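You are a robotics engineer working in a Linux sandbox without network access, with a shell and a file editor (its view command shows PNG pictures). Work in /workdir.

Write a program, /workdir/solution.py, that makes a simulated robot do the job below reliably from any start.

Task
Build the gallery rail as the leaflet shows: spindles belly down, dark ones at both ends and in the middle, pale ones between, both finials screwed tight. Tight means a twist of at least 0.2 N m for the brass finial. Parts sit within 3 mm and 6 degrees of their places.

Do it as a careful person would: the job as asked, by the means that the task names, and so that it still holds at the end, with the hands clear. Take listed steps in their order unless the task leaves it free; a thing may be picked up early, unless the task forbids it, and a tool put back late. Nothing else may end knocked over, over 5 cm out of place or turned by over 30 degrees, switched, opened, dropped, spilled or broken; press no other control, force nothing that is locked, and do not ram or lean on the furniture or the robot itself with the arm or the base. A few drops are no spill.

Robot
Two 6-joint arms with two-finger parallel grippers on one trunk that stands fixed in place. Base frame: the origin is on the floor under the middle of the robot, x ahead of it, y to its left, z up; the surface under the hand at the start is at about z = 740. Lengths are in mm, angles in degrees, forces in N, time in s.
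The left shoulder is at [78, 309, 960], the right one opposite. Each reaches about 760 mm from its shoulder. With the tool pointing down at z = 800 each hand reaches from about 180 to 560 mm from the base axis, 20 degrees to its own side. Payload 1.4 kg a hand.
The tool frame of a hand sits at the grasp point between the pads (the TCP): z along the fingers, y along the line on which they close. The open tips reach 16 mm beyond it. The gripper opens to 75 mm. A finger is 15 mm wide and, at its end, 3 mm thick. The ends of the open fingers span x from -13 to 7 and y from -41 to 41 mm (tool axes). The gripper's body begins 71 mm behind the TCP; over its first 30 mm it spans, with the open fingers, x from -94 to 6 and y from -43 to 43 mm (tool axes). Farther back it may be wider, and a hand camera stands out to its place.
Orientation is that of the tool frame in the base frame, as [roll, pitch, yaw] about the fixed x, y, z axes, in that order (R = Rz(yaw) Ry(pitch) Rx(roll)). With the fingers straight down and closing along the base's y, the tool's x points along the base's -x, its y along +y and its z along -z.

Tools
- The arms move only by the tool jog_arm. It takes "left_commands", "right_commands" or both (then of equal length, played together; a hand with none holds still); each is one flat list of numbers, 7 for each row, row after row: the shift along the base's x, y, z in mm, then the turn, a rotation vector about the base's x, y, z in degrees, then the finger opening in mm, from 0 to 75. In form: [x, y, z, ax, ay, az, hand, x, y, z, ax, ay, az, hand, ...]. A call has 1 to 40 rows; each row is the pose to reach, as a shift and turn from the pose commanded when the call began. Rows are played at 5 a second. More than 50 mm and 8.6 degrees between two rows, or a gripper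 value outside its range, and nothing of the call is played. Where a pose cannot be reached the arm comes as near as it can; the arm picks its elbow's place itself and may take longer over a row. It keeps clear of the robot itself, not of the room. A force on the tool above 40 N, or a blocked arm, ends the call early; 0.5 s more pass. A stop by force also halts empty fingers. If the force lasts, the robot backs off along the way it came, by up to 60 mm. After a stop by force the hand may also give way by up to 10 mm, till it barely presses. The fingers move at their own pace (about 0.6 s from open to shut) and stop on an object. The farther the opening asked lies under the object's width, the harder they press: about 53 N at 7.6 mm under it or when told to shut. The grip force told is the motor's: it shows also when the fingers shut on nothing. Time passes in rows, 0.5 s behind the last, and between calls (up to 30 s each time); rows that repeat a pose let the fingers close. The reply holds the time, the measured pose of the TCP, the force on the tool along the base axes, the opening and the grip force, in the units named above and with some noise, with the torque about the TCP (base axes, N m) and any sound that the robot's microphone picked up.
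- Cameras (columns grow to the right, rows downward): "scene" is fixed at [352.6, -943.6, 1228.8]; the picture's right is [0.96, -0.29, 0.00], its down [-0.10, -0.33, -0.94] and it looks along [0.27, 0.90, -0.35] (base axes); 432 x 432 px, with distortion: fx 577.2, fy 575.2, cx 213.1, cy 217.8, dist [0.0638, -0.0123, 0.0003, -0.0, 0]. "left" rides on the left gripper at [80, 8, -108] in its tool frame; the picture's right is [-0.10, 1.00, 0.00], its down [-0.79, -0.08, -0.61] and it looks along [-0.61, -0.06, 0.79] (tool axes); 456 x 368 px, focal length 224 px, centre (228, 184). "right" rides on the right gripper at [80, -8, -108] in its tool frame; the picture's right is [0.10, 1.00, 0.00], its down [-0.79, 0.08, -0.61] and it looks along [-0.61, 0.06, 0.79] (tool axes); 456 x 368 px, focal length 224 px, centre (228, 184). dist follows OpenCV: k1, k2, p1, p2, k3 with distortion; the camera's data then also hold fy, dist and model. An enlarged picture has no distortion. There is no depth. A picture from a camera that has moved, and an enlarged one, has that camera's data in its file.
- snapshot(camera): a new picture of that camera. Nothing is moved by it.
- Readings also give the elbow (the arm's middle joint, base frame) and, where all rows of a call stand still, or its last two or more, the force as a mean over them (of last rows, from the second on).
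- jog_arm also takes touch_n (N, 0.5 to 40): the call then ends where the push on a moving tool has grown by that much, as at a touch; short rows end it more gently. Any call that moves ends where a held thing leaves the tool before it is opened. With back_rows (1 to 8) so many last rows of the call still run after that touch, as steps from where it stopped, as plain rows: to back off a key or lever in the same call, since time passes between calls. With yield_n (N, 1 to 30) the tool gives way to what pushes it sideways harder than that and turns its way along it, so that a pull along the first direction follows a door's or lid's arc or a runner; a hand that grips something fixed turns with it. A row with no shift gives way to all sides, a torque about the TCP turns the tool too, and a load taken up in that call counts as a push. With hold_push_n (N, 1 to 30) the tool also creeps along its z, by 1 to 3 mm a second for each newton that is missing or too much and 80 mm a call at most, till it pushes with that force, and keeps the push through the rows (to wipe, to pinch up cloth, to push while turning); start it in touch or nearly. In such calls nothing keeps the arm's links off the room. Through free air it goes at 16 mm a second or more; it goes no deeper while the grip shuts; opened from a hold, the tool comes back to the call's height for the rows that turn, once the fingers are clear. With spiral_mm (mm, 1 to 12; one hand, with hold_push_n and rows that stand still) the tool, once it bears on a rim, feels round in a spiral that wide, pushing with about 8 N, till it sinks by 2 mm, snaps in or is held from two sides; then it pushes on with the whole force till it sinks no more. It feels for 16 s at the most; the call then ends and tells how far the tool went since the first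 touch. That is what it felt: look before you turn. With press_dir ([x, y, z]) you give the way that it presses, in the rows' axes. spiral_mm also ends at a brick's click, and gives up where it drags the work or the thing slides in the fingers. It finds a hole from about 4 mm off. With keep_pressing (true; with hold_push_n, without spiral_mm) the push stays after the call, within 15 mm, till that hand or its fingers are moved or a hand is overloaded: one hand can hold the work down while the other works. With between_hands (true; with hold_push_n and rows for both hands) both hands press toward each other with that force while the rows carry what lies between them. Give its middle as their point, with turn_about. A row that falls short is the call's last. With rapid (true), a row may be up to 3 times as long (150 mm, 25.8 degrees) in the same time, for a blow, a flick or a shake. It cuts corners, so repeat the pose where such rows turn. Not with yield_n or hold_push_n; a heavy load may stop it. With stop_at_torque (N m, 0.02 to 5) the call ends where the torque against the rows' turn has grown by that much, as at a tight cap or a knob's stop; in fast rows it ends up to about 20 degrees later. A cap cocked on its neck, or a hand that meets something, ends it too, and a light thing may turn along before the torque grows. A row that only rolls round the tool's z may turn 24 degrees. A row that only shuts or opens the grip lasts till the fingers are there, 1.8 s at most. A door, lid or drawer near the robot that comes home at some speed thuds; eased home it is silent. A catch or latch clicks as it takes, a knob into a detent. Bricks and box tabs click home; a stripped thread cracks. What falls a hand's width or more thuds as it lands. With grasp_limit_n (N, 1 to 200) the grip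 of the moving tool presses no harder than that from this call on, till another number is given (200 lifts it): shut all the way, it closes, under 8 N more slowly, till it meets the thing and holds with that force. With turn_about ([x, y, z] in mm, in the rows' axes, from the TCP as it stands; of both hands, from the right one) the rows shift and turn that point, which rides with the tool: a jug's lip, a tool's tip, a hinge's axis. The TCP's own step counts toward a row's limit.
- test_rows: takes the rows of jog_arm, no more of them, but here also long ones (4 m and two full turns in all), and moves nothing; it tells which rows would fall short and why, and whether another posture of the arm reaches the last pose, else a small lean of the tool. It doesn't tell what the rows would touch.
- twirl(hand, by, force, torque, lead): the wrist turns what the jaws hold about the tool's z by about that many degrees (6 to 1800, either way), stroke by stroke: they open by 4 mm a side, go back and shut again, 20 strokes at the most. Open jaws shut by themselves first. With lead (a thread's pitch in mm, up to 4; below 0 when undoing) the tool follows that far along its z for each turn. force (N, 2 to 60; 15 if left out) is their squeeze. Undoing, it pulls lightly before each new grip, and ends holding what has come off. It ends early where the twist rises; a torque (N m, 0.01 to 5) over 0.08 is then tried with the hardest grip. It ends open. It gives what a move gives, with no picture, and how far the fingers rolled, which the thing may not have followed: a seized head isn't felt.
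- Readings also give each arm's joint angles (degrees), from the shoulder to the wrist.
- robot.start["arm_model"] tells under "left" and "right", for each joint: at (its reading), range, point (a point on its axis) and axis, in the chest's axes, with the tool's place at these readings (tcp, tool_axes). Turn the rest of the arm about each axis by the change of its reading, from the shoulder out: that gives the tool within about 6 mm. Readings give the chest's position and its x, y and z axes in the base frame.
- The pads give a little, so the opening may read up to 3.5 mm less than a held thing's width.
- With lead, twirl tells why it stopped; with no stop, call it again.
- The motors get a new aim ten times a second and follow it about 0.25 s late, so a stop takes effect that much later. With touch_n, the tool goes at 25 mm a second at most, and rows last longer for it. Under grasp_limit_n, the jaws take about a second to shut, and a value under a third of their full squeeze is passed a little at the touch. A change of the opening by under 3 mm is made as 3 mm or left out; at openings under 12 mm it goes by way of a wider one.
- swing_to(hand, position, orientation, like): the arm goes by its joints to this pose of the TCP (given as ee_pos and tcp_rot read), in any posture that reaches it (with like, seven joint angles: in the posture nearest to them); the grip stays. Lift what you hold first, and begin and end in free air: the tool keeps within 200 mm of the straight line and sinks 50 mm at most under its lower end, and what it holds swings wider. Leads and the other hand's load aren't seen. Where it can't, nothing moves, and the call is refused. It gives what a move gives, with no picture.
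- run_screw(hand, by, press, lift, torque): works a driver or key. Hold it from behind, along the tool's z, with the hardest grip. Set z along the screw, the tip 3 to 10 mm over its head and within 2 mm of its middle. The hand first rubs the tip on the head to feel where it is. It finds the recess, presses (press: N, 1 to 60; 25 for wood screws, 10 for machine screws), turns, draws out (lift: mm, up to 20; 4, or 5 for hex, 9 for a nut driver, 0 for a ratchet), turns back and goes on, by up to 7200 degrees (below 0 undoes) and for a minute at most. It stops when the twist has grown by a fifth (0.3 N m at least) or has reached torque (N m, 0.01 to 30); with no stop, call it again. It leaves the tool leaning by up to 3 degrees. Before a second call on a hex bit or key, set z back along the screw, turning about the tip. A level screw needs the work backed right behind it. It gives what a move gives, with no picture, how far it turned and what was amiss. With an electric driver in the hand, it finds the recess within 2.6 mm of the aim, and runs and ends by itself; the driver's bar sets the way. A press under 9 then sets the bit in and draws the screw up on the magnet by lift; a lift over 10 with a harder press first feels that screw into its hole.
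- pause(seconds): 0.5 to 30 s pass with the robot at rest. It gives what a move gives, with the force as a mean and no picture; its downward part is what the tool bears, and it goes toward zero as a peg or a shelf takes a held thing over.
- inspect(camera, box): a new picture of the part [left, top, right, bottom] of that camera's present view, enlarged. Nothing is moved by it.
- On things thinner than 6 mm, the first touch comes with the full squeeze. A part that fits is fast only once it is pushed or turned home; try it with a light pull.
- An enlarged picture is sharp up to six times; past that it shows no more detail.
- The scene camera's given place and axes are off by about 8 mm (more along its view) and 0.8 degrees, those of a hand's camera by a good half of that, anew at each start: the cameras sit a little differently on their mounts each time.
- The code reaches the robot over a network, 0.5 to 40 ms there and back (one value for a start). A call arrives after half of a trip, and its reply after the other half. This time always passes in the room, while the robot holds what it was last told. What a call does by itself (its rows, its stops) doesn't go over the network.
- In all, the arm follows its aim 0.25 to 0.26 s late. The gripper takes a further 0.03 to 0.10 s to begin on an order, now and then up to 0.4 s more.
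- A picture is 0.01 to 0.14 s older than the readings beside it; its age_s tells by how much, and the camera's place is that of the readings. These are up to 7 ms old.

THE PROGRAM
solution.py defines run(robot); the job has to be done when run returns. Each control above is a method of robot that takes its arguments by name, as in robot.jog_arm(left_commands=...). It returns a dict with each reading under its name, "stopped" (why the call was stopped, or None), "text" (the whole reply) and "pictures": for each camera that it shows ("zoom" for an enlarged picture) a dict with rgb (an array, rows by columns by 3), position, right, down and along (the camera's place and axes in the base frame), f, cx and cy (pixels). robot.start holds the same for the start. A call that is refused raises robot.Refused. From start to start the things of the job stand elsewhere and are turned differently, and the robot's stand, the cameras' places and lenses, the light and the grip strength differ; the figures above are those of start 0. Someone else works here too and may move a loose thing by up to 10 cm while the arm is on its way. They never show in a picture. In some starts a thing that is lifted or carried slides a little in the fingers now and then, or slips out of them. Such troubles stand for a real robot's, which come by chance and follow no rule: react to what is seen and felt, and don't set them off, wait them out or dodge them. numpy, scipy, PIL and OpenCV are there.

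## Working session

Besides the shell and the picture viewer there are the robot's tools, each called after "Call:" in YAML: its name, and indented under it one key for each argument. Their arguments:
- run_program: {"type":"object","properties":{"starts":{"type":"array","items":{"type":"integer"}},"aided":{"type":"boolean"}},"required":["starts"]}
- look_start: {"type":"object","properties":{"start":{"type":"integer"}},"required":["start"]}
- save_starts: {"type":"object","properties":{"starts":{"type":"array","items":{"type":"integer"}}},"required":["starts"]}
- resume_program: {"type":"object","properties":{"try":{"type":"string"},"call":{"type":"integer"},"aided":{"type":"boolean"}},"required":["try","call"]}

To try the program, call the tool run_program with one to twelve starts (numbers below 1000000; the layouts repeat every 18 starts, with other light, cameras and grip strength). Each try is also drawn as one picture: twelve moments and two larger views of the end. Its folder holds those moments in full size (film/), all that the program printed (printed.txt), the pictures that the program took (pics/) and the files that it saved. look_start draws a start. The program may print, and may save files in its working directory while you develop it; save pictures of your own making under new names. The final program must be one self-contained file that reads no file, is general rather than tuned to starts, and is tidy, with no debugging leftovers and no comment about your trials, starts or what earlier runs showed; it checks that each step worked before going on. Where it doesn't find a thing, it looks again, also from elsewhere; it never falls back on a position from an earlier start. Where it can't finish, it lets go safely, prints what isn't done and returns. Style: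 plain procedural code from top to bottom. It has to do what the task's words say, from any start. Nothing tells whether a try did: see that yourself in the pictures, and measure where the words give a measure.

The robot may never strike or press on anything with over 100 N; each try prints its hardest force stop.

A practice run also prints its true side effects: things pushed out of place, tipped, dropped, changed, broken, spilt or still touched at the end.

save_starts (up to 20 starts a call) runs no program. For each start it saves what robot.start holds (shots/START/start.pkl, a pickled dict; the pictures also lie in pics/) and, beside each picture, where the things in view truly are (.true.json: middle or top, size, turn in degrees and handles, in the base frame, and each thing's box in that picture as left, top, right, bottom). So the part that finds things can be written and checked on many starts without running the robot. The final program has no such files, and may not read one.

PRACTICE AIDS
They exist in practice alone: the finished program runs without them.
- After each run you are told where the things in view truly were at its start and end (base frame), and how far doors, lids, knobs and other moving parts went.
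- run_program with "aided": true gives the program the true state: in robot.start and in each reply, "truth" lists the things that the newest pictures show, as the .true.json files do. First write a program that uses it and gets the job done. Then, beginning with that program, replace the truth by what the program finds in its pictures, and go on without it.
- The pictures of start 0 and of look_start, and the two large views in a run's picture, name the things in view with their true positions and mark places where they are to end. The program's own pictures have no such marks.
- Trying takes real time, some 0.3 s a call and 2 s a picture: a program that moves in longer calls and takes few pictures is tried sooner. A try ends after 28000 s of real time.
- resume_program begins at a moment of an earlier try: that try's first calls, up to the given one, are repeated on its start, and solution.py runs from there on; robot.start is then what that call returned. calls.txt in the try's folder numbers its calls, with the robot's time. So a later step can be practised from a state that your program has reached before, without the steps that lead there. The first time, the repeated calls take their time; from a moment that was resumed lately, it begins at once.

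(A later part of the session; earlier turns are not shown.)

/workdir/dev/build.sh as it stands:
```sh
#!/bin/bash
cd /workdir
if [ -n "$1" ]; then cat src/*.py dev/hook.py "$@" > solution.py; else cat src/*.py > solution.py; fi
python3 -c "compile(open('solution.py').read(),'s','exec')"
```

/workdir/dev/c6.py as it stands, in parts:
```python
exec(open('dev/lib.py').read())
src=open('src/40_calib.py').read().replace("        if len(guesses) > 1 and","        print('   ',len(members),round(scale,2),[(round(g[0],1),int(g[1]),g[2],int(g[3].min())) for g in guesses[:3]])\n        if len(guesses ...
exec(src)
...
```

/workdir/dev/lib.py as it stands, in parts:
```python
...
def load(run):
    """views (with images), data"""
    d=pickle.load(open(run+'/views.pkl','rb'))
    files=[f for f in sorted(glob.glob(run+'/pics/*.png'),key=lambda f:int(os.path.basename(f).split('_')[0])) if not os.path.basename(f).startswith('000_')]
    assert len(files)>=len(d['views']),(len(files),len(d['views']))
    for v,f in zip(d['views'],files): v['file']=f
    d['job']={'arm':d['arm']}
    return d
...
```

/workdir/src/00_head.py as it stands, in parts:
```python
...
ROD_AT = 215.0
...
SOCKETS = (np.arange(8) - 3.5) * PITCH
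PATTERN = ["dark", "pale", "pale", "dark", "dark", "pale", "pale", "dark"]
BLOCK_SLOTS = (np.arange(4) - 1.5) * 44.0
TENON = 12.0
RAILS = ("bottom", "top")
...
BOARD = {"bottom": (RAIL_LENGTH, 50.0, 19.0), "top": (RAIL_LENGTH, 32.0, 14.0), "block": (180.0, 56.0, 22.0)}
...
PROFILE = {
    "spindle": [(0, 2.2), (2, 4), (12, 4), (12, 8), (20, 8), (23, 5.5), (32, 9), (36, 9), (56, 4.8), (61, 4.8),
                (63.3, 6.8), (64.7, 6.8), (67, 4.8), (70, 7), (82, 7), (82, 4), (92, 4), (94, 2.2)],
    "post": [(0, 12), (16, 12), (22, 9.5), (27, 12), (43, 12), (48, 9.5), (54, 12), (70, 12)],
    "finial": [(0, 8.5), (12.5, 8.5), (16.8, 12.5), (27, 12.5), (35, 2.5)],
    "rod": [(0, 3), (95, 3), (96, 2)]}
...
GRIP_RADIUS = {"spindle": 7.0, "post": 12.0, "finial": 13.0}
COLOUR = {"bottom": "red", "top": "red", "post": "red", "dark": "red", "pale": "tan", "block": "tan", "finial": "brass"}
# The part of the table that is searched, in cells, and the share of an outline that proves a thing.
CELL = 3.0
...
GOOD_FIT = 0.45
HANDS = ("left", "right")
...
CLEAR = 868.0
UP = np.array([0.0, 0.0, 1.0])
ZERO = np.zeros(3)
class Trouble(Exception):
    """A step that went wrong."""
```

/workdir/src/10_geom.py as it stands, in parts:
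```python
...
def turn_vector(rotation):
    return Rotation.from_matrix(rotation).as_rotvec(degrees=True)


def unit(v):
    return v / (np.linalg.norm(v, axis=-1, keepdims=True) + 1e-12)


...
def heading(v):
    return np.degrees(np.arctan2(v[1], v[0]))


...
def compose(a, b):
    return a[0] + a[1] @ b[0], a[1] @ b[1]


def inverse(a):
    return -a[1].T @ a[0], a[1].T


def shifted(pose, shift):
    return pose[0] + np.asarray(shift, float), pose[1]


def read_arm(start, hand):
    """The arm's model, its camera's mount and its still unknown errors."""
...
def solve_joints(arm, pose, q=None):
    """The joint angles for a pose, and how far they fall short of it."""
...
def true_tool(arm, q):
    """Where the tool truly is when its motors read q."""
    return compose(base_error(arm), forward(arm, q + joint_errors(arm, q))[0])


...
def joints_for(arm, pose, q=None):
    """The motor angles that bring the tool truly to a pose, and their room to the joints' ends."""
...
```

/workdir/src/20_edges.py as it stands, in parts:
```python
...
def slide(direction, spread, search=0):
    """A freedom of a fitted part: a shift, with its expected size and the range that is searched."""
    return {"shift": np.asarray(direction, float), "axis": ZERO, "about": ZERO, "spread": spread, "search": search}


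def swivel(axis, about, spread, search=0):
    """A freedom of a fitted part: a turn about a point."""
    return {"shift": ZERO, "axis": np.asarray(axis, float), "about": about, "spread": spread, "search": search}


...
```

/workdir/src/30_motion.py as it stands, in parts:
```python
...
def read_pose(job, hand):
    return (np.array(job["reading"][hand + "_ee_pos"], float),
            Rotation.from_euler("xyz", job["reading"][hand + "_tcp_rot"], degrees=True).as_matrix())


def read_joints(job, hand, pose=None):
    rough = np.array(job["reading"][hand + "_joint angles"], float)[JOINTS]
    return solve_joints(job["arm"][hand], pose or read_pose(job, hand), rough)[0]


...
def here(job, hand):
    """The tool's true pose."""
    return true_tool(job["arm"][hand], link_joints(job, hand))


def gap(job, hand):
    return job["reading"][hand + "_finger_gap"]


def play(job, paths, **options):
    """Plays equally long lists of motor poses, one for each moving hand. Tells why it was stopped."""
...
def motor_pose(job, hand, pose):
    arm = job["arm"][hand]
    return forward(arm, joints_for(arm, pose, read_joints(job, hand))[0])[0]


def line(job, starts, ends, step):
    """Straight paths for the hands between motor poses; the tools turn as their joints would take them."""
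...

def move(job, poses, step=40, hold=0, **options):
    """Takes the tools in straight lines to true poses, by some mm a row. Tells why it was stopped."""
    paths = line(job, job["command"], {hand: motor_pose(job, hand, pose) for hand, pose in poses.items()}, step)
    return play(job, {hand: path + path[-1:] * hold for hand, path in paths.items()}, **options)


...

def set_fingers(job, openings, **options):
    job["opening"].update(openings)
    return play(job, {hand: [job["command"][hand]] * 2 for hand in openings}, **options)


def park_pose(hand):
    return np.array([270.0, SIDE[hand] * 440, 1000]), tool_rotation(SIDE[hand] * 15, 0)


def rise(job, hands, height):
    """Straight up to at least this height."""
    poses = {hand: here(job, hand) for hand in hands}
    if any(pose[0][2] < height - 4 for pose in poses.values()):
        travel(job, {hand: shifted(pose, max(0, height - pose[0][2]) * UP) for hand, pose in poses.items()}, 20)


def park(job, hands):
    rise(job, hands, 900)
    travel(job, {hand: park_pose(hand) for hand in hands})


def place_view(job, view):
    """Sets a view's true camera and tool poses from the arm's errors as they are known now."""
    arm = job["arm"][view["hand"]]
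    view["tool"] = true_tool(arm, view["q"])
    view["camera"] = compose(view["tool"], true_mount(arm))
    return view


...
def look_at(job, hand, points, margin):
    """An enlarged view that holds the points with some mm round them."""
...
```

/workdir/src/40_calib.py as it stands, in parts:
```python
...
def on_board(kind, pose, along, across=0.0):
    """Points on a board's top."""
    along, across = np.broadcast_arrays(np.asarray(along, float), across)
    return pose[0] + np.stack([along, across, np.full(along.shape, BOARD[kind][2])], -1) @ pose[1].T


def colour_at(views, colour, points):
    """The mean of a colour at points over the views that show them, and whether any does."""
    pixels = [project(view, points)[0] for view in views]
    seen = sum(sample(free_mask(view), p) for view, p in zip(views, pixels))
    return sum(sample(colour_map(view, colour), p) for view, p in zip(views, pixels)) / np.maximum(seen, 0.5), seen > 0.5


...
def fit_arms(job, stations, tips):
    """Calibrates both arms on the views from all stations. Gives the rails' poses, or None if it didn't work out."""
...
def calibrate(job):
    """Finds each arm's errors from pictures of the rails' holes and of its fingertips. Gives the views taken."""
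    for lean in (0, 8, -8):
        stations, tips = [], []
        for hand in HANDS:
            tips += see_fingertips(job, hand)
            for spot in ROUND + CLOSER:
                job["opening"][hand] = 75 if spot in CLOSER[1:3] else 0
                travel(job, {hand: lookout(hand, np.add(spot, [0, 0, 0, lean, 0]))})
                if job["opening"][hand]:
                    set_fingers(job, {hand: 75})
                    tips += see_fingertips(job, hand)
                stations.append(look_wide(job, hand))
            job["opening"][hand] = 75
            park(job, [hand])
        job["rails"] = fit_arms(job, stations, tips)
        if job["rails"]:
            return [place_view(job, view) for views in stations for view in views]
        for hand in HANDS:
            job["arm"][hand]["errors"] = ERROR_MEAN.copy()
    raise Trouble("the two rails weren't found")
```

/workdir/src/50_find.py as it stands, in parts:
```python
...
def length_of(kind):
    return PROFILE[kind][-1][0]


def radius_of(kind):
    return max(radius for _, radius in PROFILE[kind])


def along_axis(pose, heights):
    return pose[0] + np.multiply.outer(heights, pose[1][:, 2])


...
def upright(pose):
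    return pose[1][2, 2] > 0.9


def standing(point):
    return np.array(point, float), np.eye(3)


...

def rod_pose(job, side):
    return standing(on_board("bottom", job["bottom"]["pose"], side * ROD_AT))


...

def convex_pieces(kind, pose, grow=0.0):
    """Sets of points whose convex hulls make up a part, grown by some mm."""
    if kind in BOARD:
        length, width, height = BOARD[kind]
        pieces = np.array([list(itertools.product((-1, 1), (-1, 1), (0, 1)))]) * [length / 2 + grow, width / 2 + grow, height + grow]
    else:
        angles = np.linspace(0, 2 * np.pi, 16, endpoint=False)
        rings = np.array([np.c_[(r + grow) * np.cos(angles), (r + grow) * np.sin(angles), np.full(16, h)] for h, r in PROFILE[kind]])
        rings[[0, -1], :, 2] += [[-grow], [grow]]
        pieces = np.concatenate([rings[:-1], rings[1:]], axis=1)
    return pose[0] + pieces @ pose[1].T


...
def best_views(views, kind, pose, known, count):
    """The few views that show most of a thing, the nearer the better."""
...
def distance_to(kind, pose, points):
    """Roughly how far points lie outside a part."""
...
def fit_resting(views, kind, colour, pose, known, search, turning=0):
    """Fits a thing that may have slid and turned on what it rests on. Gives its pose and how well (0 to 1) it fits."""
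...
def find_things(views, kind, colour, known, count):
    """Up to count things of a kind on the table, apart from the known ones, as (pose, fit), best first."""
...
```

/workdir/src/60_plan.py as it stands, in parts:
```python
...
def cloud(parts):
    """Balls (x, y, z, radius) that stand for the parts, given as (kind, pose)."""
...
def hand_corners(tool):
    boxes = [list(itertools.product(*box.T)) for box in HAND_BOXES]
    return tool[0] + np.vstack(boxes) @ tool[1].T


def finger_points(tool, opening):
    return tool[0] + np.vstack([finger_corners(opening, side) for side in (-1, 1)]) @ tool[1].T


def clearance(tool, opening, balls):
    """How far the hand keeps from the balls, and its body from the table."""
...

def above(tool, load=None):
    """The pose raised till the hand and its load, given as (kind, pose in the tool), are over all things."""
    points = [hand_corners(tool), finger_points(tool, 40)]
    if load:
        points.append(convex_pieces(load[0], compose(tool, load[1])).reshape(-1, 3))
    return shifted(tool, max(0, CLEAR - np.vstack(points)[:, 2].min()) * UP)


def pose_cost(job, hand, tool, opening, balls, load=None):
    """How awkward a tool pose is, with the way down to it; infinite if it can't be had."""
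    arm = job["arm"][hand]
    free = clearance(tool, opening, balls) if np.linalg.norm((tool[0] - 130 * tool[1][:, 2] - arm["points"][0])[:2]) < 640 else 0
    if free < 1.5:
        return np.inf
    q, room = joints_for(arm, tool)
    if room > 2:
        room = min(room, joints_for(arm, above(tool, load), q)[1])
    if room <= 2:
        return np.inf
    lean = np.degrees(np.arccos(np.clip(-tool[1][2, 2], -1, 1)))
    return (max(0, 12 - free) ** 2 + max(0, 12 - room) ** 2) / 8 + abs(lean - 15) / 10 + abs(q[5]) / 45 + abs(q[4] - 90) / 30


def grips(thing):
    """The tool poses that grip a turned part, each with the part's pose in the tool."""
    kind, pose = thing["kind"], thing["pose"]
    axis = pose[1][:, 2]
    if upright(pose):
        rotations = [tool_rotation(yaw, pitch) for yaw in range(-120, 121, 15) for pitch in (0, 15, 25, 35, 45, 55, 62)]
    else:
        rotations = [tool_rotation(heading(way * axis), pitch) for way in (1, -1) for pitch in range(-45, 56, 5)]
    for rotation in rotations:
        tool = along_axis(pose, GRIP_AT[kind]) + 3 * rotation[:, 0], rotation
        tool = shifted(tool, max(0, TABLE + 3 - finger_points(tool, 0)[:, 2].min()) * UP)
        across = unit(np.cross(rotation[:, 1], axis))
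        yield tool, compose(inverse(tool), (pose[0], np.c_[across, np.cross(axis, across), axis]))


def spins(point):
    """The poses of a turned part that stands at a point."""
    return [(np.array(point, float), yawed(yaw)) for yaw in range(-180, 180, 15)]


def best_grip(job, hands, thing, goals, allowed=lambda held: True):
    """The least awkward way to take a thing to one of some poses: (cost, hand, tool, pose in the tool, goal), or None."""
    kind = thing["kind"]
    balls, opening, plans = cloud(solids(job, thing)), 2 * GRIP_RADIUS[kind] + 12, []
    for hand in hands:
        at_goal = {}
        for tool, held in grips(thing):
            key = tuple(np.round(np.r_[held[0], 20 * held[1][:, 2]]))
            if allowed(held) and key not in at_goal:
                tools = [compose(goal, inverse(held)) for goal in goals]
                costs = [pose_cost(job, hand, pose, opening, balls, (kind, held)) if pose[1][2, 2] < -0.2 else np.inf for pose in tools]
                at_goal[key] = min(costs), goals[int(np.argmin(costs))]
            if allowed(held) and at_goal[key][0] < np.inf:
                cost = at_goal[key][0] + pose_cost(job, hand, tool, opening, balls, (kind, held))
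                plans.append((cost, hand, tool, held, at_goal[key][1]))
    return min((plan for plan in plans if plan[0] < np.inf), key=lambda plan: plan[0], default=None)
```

```bash
cd /workdir && python3 - <<'EOF'
s=open('src/00_head.py').read()
s=s.replace('''PATTERN = ["dark", "pale", "pale", "dark", "dark", "pale", "pale", "dark"]
''','''DARK, PALE = "red", "tan"
PATTERN = [DARK, PALE, PALE, DARK, DARK, PALE, PALE, DARK]
''')
s=s.replace('''COLOUR = {"bottom": "red", "top": "red", "post": "red", "dark": "red", "pale": "tan", "block": "tan", "finial": "brass"}
''','''# Kind, colour and number of all things, in the order in which they are looked for.
KIT = [("bottom", "red", 1), ("top", "red", 1), ("block", "tan", 2), ("spindle", DARK, 4), ("spindle", PALE, 4),
       ("post", "red", 2), ("finial", "brass", 2)]
''')
open('src/00_head.py','w').write(s)

s=open('src/50_find.py').read()
a=s.index('def rod_pose'); b=s.index('def convex_pieces')
s=s[:a]+'''def new_thing(job, kind, colour, pose=None, on=None, done=False):
    """A thing is 'seen' while its pose on the table is known, and moves with what it is 'on'."""
    job["things"].append({"kind": kind, "colour": colour, "pose": pose, "seen": pose is not None, "on": on, "done": done})
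    return job["things"][-1]


def set_pose(job, thing, pose):
    for other in job["things"]:
        if other["on"] is thing:
            other["pose"] = compose(pose, compose(inverse(thing["pose"]), other["pose"]))
    thing.update(pose=pose, seen=True)


def solids(job, *but):
    """(kind, pose) of all that is known to be on the table, save some things."""
    return [(thing["kind"], thing["pose"]) for thing in job["things"]
            if thing["seen"] and (thing["on"] or thing)["seen"] and not any(thing is other for other in but)]


'''+s[b:]
s+='''def slot_pose(kind, pose, along):
    """The pose of a spindle that stands in a board."""
    return standing(on_board(kind, pose, along) - TENON * UP)


def find_in_blocks(job, views, missing):
    """Looks into the blocks' slots for missing spindles of one colour."""
    blocks = [thing for thing in job["things"] if thing["kind"] == "block" and thing["seen"]]
    slots = [(block, slot_pose("block", block["pose"], along)) for block in blocks for along in BLOCK_SLOTS]
    for block, pose in slots:
        taken = any(distance_to(*other, along_axis(pose, 50)) < 0 for other in solids(job))
        beside = [("spindle", other) for _, other in slots if other is not pose]
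        shown = best_views(views, "spindle", pose, beside, 4)
        if missing and shown and not taken:
            colours = [colour_at([view], missing[0]["colour"], along_axis(pose, np.arange(35, 80, 5)))[0].mean() for view in shown]
            if np.median(colours) > 0.6:
                missing.pop().update(pose=pose, seen=True, on=block)


def survey(job, views):
    """Checks the loose things against the views, and searches them for those that aren't where they were."""
    for kind, colour, _ in KIT:
        group = [thing for thing in job["things"] if (thing["kind"], thing["colour"]) == (kind, colour) and not thing["done"]]
        for thing in group:
            if thing["on"]:
                thing.update(seen=False, on=None)
            elif thing["seen"]:
                pose, fit = fit_resting(views, kind, colour, thing["pose"], solids(job, thing), 4, 2)
                set_pose(job, thing, pose if fit > GOOD_FIT else thing["pose"])
                thing["seen"] = fit > GOOD_FIT
        if kind == "spindle":
            find_in_blocks(job, views, [thing for thing in group if not thing["seen"]])
        missing = [thing for thing in group if not thing["seen"]]
        for thing, (pose, _) in zip(missing, find_things(views, kind, colour, solids(job), len(missing)) if missing else ()):
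            set_pose(job, thing, pose)


'''
open('src/50_find.py','w').write(s)

s=open('src/60_plan.py').read()
a=s.index('def above'); b=s.index('def grips')
s=s[:a]+'''def above(tool, load=None):
    """The pose raised till the hand and its load, given as (kind, pose in the tool), are over all things."""
    points = [hand_corners(tool), finger_points(tool, 40)]
    if load:
        points.append(convex_pieces(load[0], compose(tool, load[1])).reshape(-1, 3))
    return shifted(tool, max(0, CLEAR - np.vstack(points)[:, 2].min()) * UP)


def pitch_of(tool):
    return np.degrees(np.arctan2(-tool[1][2, 0], -tool[1][2, 2]))


def approach(tool, load=None):
    """Where the way down to a grip begins; a hand that leans far forward comes in at a slant."""
    return shifted(above(tool, load), -3.5 * max(0, pitch_of(tool) - 45) * np.cross(tool[1][:, 1], UP))


def pose_cost(job, hand, tool, top, opening, balls):
    """How awkward a tool pose is, with the way down to it from top; infinite if it can't be had."""
    arm = job["arm"][hand]
    if np.linalg.norm((tool[0] - 130 * tool[1][:, 2] - arm["points"][0])[:2]) > 660:
        return np.inf
    slanted = np.linalg.norm((top[0] - tool[0])[:2]) > 3
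    free = min(clearance(shifted(tool, t * (top[0] - tool[0])), opening, balls) for t in np.arange(0, 0.9 if slanted else 0.1, 0.2))
    if free < 1.5:
        return np.inf
    q, room = joints_for(arm, tool)
    if room > 2:
        room = min(room, joints_for(arm, top, q)[1])
    if room <= 2:
        return np.inf
    return (max(0, 12 - free) ** 2 + max(0, 12 - room) ** 2) / 8 + abs(pitch_of(tool) - 15) / 10 + abs(q[5]) / 45 + abs(q[4] - 90) / 30


'''+s[b:]
s=s.replace("for pitch in (0, 15, 25, 35, 45, 55, 62)]","for pitch in (0, 15, 25, 35, 43, 50, 57, 63)]")
s=s.replace('''    balls, opening, plans = cloud(solids(job, thing)), 2 * GRIP_RADIUS[kind] + 12, []
''','''    balls, opening, plans = cloud(solids(job, thing)), opening_for(kind), []
''')
s=s.replace('''                costs = [pose_cost(job, hand, pose, opening, balls, (kind, held)) if pose[1][2, 2] < -0.2 else np.inf for pose in tools]
''','''                costs = [pose_cost(job, hand, pose, above(pose, (kind, held)), opening, balls) if pose[1][2, 2] < -0.2 else np.inf
                         for pose in tools]
''')
s=s.replace("pose_cost(job, hand, tool, opening, balls, (kind, held))","pose_cost(job, hand, tool, approach(tool, (kind, held)), opening, balls)")
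s=s.replace('''def grips(thing):''','''def opening_for(kind):
    return 2 * GRIP_RADIUS[kind] + 14


def grips(thing):''')
open('src/60_plan.py','w').write(s)

s=open('src/30_motion.py').read()
a=s.index('def move('); b=s.index('def set_fingers')
s=s[:a]+'''def raised(job, hand, path):
    """A path of motor poses with those raised at which the hand or its load would hang too low."""
    arm, q, rows = job["arm"][hand], read_joints(job, hand), []
    for pose in path:
        q = solve_joints(arm, pose, q)[0]
        tool = true_tool(arm, q)
        rows.append(shifted(pose, above(tool, job["load"].get(hand))[0] - tool[0]))
    return rows


def move(job, poses, step=35, hold=0, high=False, **options):
    """Takes the tools in straight lines to true poses, by some mm a row. Tells why it was stopped."""
    paths = line(job, job["command"], {hand: motor_pose(job, hand, pose) for hand, pose in poses.items()}, step)
    if high:
        paths = {hand: raised(job, hand, path[:-1]) + path[-1:] for hand, path in paths.items()}
    return play(job, {hand: path + path[-1:] * hold for hand, path in paths.items()}, **options)


def travel(job, poses, step=35, high=False):
    """A move through free air; what is left of the way after a stop or a lost aim is made up."""
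    for _ in range(3):
        stopped = move(job, poses, step, 1, high)
        astray = [hand for hand in poses if np.linalg.norm(read_pose(job, hand)[0] - job["command"][hand][0]) > 9
                  or np.linalg.norm(turn_vector(read_pose(job, hand)[1] @ job["command"][hand][1].T)) > 2.2]
        if stopped and "force" in stopped:
            raise Trouble("the arm met something on its way")
        check_loads(job)
        if not stopped and not astray:
            return
        for hand in astray:
            job["command"][hand] = read_pose(job, hand)


def check_loads(job):
    for hand, (kind, _) in list(job["load"].items()):
        if gap(job, hand) < GRIP_RADIUS[kind] / 2:
            del job["load"][hand]
            raise Trouble(f"a {kind} slipped out of the {hand} hand")


def fly(job, poses):
    """Takes the tools up, and over all things to poses."""
    tops = {hand: above(here(job, hand), job["load"].get(hand)) for hand in poses}
    if any(top[0][2] > here(job, hand)[0][2] + 6 for hand, top in tops.items()):
        travel(job, tops, 20)
    travel(job, poses, high=True)


'''+s[b:]
a=s.index('def rise('); b=s.index('def place_view')
s=s[:a]+'''def park(job, hands):
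    away = [hand for hand in hands if np.linalg.norm(here(job, hand)[0] - park_pose(hand)[0]) > 25]
    if away:
        fly(job, {hand: park_pose(hand) for hand in away})


'''+s[b:]
open('src/30_motion.py','w').write(s)

s=open('src/40_calib.py').read()
s=s.replace('''    """Finds each arm's errors from pictures of the rails' holes and of its fingertips. Gives the views taken."""
''','''    """Finds each arm's errors from pictures of the rails' holes and of its fingertips. Gives the rails' poses and the views."""
''')
s=s.replace('''        job["rails"] = fit_arms(job, stations, tips)
        if job["rails"]:
            return [place_view(job, view) for views in stations for view in views]
''','''        rails = fit_arms(job, stations, tips)
        if rails:
            return rails, [place_view(job, view) for views in stations for view in views]
''')
open('src/40_calib.py','w').write(s)
EOF
cat > src/70_skills.py <<'EOF'
# ---------------------------------------------------------------- taking and setting in

def ease_to(job, poses, point, tolerance):
    """Lowers the tools till a point on each stands over its aim. Gives the leads by which the arms had to be aimed."""
    leads = {hand: ZERO for hand in poses}
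    for _ in range(6):
        aims = {hand: shifted(pose, leads[hand]) for hand, pose in poses.items()}
        aside = {hand: 5 * unit(np.cross(UP, pose[0] - job["arm"][hand]["points"][0])) for hand, pose in poses.items()}
        move(job, {hand: shifted(aim, 12 * UP + aside[hand]) for hand, aim in aims.items()}, 12)
        move(job, {hand: shifted(aim, 10 * UP) for hand, aim in aims.items()}, 2)
        move(job, aims, 2)
        check_loads(job)
        misses = {hand: compose(here(job, hand), standing(point))[0] - compose(pose, standing(point))[0] for hand, pose in poses.items()}
        if all(np.linalg.norm(miss[:2]) < tolerance and abs(miss[2]) < 1.5 for miss in misses.values()):
            break
        leads = {hand: leads[hand] - misses[hand] for hand in poses}
    return leads


def ends_of(kind, pose):
    return along_axis(pose, np.array([0, length_of(kind)]))


def look_again(job, hand, thing, search):
    """Fits a loose part anew from close by."""
    kind = thing["kind"]
    view = look_at(job, hand, ends_of(kind, thing["pose"]), radius_of(kind) + search + 6)
    pose, fit = fit_resting([view], kind, thing["colour"], thing["pose"], solids(job, thing), search, 2 * search)
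    if fit < GOOD_FIT:
        thing["seen"] = False
        raise Trouble(f"a {kind} isn't where it was")
    thing["pose"] = pose


def fit_load(job, hand, view):
    """Fits the held part, which may have slid along its length or swung between the pads."""
    kind, held = job["load"][hand]
    tool = view["tool"]
    pose, closing = compose(tool, held), tool[1][:, 1]
    axis = pose[1][:, 2]
    for search in (4, 14):
        freedoms = [slide(axis, search, search), slide(closing, 1, 2), slide(np.cross(axis, closing), search / 20, search // 5),
                    swivel(closing, tool[0], search, 1.5 * search), swivel(np.cross(axis, closing), tool[0], 1, 1)]
        fitted, share, _ = fit_outline([view], kind, pose, freedoms)
        if share > 0.55:
            job["load"][hand] = kind, compose(inverse(tool), fitted)
            return
    raise Trouble(f"the {kind} in the {hand} hand can't be made out")


def take(job, hand, thing, tool, held):
    """Grips a part with the tool near a planned pose, and lifts it clear."""
    kind = thing["kind"]
    on_part = compose(inverse(thing["pose"]), tool)
    job["opening"][hand] = opening_for(kind)
    park(job, [other for other in HANDS if other != hand])
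    fly(job, {hand: approach(tool)})
    look_again(job, hand, thing, 7)
    travel(job, {hand: shifted(compose(thing["pose"], on_part), 12 * UP)}, 15)
    look_again(job, hand, thing, 3)
    tool = compose(thing["pose"], on_part)
    ease_to(job, {hand: tool}, ZERO, 1.5)
    look_again(job, hand, thing, 2)
    set_fingers(job, {hand: 0})
    if abs(gap(job, hand) + 2 - 2 * GRIP_RADIUS[kind]) > 5:
        set_fingers(job, {hand: opening_for(kind)})
        raise Trouble(f"the {hand} hand missed a {kind}")
    grip = compose(inverse(here(job, hand)), (thing["pose"][0], tool[1] @ held[1]))
    job["load"][hand] = kind, (grip[0] * [1, 0, 1], grip[1])
    thing.update(seen=False, on=None)
    travel(job, {hand: shifted(tool, 16 * UP)}, 4)
    travel(job, {hand: approach(tool, job["load"][hand])}, 15)


def sight_socket(job, hand, spot, height):
    """Looks at the held part and at the place on the bottom rail that it goes to. Gives the point where it enters."""
    kind, held = job["load"][hand]
    bottom = job["bottom"]
    mouth = on_board("bottom", bottom["pose"], spot) + height * UP
    points = np.vstack([ends_of(kind, compose(here(job, hand), held)), mouth, on_board("bottom", bottom["pose"], spot + np.array([-45, 45]))])
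    view = look_at(job, hand, points, 14)
    fit_load(job, hand, view)
    others = solids(job, bottom) + [(kind, compose(view["tool"], job["load"][hand][1]))]
    freedoms = [slide(way, 4, 5) for way in np.eye(3)[:2]] + [slide(UP, 0.5), swivel(UP, mouth, 0.5)]
    pose, share, _ = fit_outline([view], "bottom", bottom["pose"], freedoms, others)
    mouth = on_board("bottom", pose, spot) + height * UP
    if height:
        rod = standing(mouth - height * UP)
        rod, share, _ = fit_outline([view], "rod", rod, [slide(way, 2, 4) for way in np.eye(3)[:2]], others[-1:])
        mouth = rod[0] + height * UP
    return mouth


def set_in(job, hand, thing, goal, spot, height, depth):
    """Brings the held part over a socket or a rod, feels it in and pushes it down by depth."""
    kind = thing["kind"]
    mouth = goal[0] + depth * UP
    fly(job, {hand: above(compose(goal, inverse(job["load"][hand][1])), job["load"][hand])})
    for nudge in (0, 0, 1.6, -1.6, 3.2, -3.2):
        travel(job, {hand: compose((mouth + 14 * UP, goal[1]), inverse(job["load"][hand][1]))}, 15)
        mouth = sight_socket(job, hand, spot, height)
        held = job["load"][hand][1]
        tool = compose((mouth + nudge * goal[1][:, 0], goal[1]), inverse(held))
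        lead = ease_to(job, {hand: shifted(tool, 3.5 * UP)}, held[0], 0.6)[hand]
        move(job, {hand: shifted(tool, lead - 8 * UP)}, 1.5)
        check_loads(job)
        if compose(here(job, hand), held)[0][2] < mouth[2] - 4.5:
            break
    else:
        raise Trouble(f"a {kind} doesn't go in")
    move(job, {hand: shifted(tool, lead - (depth + 1.5) * UP)}, 5, hold=1)
    del job["load"][hand]
    set_fingers(job, {hand: opening_for(kind)})
    thing.update(pose=(mouth - depth * UP, goal[1]), seen=True, on=job["bottom"], done=True)
    travel(job, {hand: above(shifted(tool, -depth * UP))}, 15)


def fit_post(job, side):
    rod = job["rods"][side]
    loose = [thing for thing in job["things"] if thing["kind"] == "post" and thing["seen"] and not thing["done"]]
    thing = max(loose, key=lambda post: side * post["pose"][0][1])
    _, hand, tool, held, goal = best_grip(job, HANDS, thing, spins(rod["pose"][0]))
    take(job, hand, thing, tool, held)
    set_in(job, hand, thing, goal, side * ROD_AT, length_of("rod"), length_of("rod"))


EOF
cat > src/90_main.py <<'EOF'
def begin(robot):
    job = {"robot": robot, "reading": dict(robot.start), "opening": dict.fromkeys(HANDS, 75), "lag": dict.fromkeys(HANDS, 0.0),
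           "arm": {hand: read_arm(robot.start, hand) for hand in HANDS}, "load": {}, "things": []}
    job["command"] = {hand: read_pose(job, hand) for hand in HANDS}
    return job


def take_stock(job):
    """Calibrates the arms and finds all things."""
    park(job, HANDS)
    rails, views = calibrate(job)
    for kind, colour, count in KIT:
        for _ in range(count):
            thing = new_thing(job, kind, colour, rails.get(kind))
            if kind in RAILS:
                job[kind] = thing
    job["rods"] = {side: new_thing(job, "rod", None, standing(on_board("bottom", rails["bottom"], side * ROD_AT)), job["bottom"], True)
                   for side in (1, -1)}
    survey(job, views)


EOF
cat > dev/hook.py <<'EOF'

# ======== dev hooks
import pickle,time,traceback,sys,os,glob
np.set_printoptions(precision=2,suppress=True,linewidth=200)
_OUT=open('out.txt','w'); VIEWS=[]; JOB={}
def log(*a):
    j=JOB.get('job'); print('[%5.0f c%d v%d]'%(j['reading']['time_s'] if j else 0,JOB.get('calls',0),len(VIEWS)),*a,file=_OUT,flush=True)
class Counted:
    def __init__(s,r): s.r=r; s.start=r.start; s.Refused=r.Refused
    def __getattr__(s,n):
        def f(**k):
            r=getattr(s.r,n)(**k)
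            JOB['calls']=JOB.get('calls',0)+1
            if r.get('truth'): JOB['truth']=r['truth']
            extra=[l for l in r['text'].split('\n') if not l.startswith(('left_','right_','chest','time_s','taken','left joints','right joints','truth')) and 'times; it has' not in l]
            if extra or r.get('stopped'): log('   <',n,r.get('stopped'),'|'.join(extra)[:400])
            return r
        return f
_begin=begin
def begin(robot):
    JOB['job']=_begin(Counted(robot)); return JOB['job']
_look=look
def look(job,hand,box=None):
    v=_look(job,hand,box); v['n']=len(VIEWS); v['call']=JOB['calls']; w={k:x for k,x in v.items() if k!='rgb'}; w['load']=dict(job['load']); w['solids']=solids(job); VIEWS.append(w); return v
def dump(name='views.pkl',**extra):
    j=JOB['job']
    pickle.dump(dict(views=VIEWS,arm=j['arm'],fits=FITS,**extra),open(name,'wb'))
def checkpoint(name):
    j=JOB['job']; state={k:x for k,x in j.items() if k!='robot'}; state['reading']={k:x for k,x in j['reading'].items() if k not in('pictures','truth')}
    pickle.dump(state,open('ck_%d.pkl'%JOB['calls'],'wb')); log('CHECKPOINT',name,JOB['calls'])
def restore(robot):
    """finds the checkpoint whose readings match robot.start"""
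    for f in sorted(glob.glob('/workdir/runs/*/ck_*.pkl'),reverse=True):
        s=pickle.load(open(f,'rb'))
        if abs(s['reading']['time_s']-robot.start['time_s'])<0.11 and all(np.abs(np.subtract(s['reading'][h+'_ee_pos'],robot.start[h+'_ee_pos'])).max()<0.35 for h in HANDS):
            s['robot']=Counted(robot); JOB['job']=s; JOB['calls']=int(f.split('ck_')[1][:-4]); log('restored',f); return s
    raise RuntimeError('no checkpoint')
FITS=[]
_fit_outline=fit_outline
def fit_outline(views,kind,pose,freedoms,others=()):
    r=_fit_outline(views,kind,pose,freedoms,others)
    caller=sys._getframe(1).f_code.co_name; c2=sys._getframe(2).f_code.co_name
    if 'n' in views[0] and c2 not in('survey','<genexpr>','calibrate'):
        FITS.append(dict(n=views[0]['n'],kind=kind,start=pose,pose=r[0],share=r[1],found=r[2],caller=caller,others=list(others),freedoms=freedoms))
        ref=0 if kind not in BOARD else np.clip((views[0]['tool'][0]-pose[0])@pose[1][:,0],-235,235)*np.eye(3)[0]
        log('    fit',caller,kind,'v%d'%views[0]['n'],'share %.2f n %d'%(r[1],r[2]),'moved',r[0][0]+r[0][1]@(ref+ZERO)-pose[0]-pose[1]@(ref+ZERO),'turn',turn_vector(r[0][1]@pose[1].T))
    return r
def desc(t): return '%s yaw %.0f pitch %.0f'%(t[0].round(1),heading(np.cross(t[1][:,1],UP)),pitch_of(t))
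def traced(name,fmt):
    f=globals()[name]
    def g(*a,**k):
        log('>',name,fmt(*a,**k)); return f(*a,**k)
    globals()[name]=g
def show_things(job):
    for t in job['things']: log('  thing',t['kind'],t['colour'],None if t['pose'] is None else (t['pose'][0].round(1),'up' if upright(t['pose']) else 'LYING %.0f'%heading(t['pose'][1][:,2]),round(heading(t['pose'][1][:,0]))),'' if t['seen'] else 'UNSEEN','done' if t['done'] else '')
_move=move
def move(job,poses,step=35,hold=0,high=False,**options):
    r=_move(job,poses,step,hold,high,**options)
    if step<=5 or r:
        out=[]
        for h,p in poses.items():
            pt=job['load'][h][1][0] if h in job['load'] and job['load'][h][0] in PROFILE else ZERO
            t=here(job,h); out.append('%s tip %s off %s rot %s F %s gap %.1f'%(h[0],t[0]+t[1]@pt,t[0]+t[1]@pt-p[0]-p[1]@pt,turn_vector(t[1]@p[1].T),np.round(job['reading'][h+'_force']),gap(job,h)))
        log('      move',sys._getframe(1).f_code.co_name,step,' || '.join(out))
    return r
traced('take',lambda job,hand,thing,tool,held:(hand,thing['kind'],desc(tool)))
EOF
cat > dev/r1.py <<'EOF'
def run(robot):
    try:
        if robot.start['time_s']>0: job=restore(robot)
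        else:
            job=begin(robot); take_stock(job); checkpoint('stock')
        show_things(job)
        for side in (1,-1):
            fit_post(job,side); checkpoint('post')
        park(job,HANDS); checkpoint('parked')
    except Exception:
        log(traceback.format_exc())
    dump()
EOF
dev/build.sh dev/r1.py
```

```text
(no output)
```

Call:
run_program:
  starts: [7]

```text
start 7: the program ran to its end; ended at 228 s after 208 calls; force stops 0; side effects: gallery post0 is still touched; picture: runs/012_start7/film.png
truly, at the start (base frame, mm): bottom rail middle [599.0, -46.0, 798.0], turned -96.0 degrees; top rail middle [435.0, -55.0, 747.0], turned -89.0 degrees; end post middle [505.0, 189.0, 775.0], turned -50.0 degrees; end post middle [365.0, -156.0, 775.0], turned 176.0 degrees; dark spindle middle [522.0, 255.0, 797.0], turned -85.0 degrees; pale spindle middle [566.0, 259.0, 797.0], turned -85.0 degrees; pale spindle middle [581.0, -352.0, 797.0], turned -96.0 degrees; dark spindle middle [538.0, -347.0, 797.0], turned -96.0 degrees; dark spindle middle [609.0, 263.0, 797.0], turned -85.0 degrees; pale spindle middle [494.0, -343.0, 797.0], turned -96.0 degrees; pale spindle middle [653.0, 267.0, 797.0], turned -85.0 degrees; dark spindle middle [625.0, -357.0, 797.0], turned -96.0 degrees; brass finial middle [499.0, 374.0, 757.0], turned -56.0 degrees; brass finial middle [507.0, -430.0, 757.0], turned -89.0 degrees; spindle block middle [588.0, 261.0, 751.0], turned -85.0 degrees; spindle block middle [560.0, -350.0, 751.0], turned -96.0 degrees
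truly, at the end (base frame, mm): bottom rail middle [600.0, -46.0, 798.0], turned -96.0 degrees; top rail middle [435.0, -55.0, 747.0], turned -89.0 degrees; end post middle [621.0, 169.0, 890.0], turned -35.0 degrees; end post middle [365.0, -156.0, 775.0], turned 176.0 degrees; dark spindle middle [522.0, 255.0, 797.0], turned -85.0 degrees; pale spindle middle [566.0, 259.0, 797.0], turned -85.0 degrees; pale spindle middle [581.0, -352.0, 797.0], turned -96.0 degrees; dark spindle middle [538.0, -347.0, 797.0], turned -96.0 degrees; dark spindle middle [609.0, 263.0, 797.0], turned -85.0 degrees; pale spindle middle [494.0, -343.0, 797.0], turned -96.0 degrees; pale spindle middle [653.0, 267.0, 797.0], turned -85.0 degrees; dark spindle middle [625.0, -357.0, 797.0], turned -96.0 degrees; brass finial middle [499.0, 374.0, 757.0], turned -56.0 degrees; brass finial middle [507.0, -430.0, 757.0], turned -89.0 degrees; spindle block middle [588.0, 261.0, 751.0], turned -85.0 degrees; leaflet middle [786.0, -180.0, 873.0], turned -86.0 degrees
```

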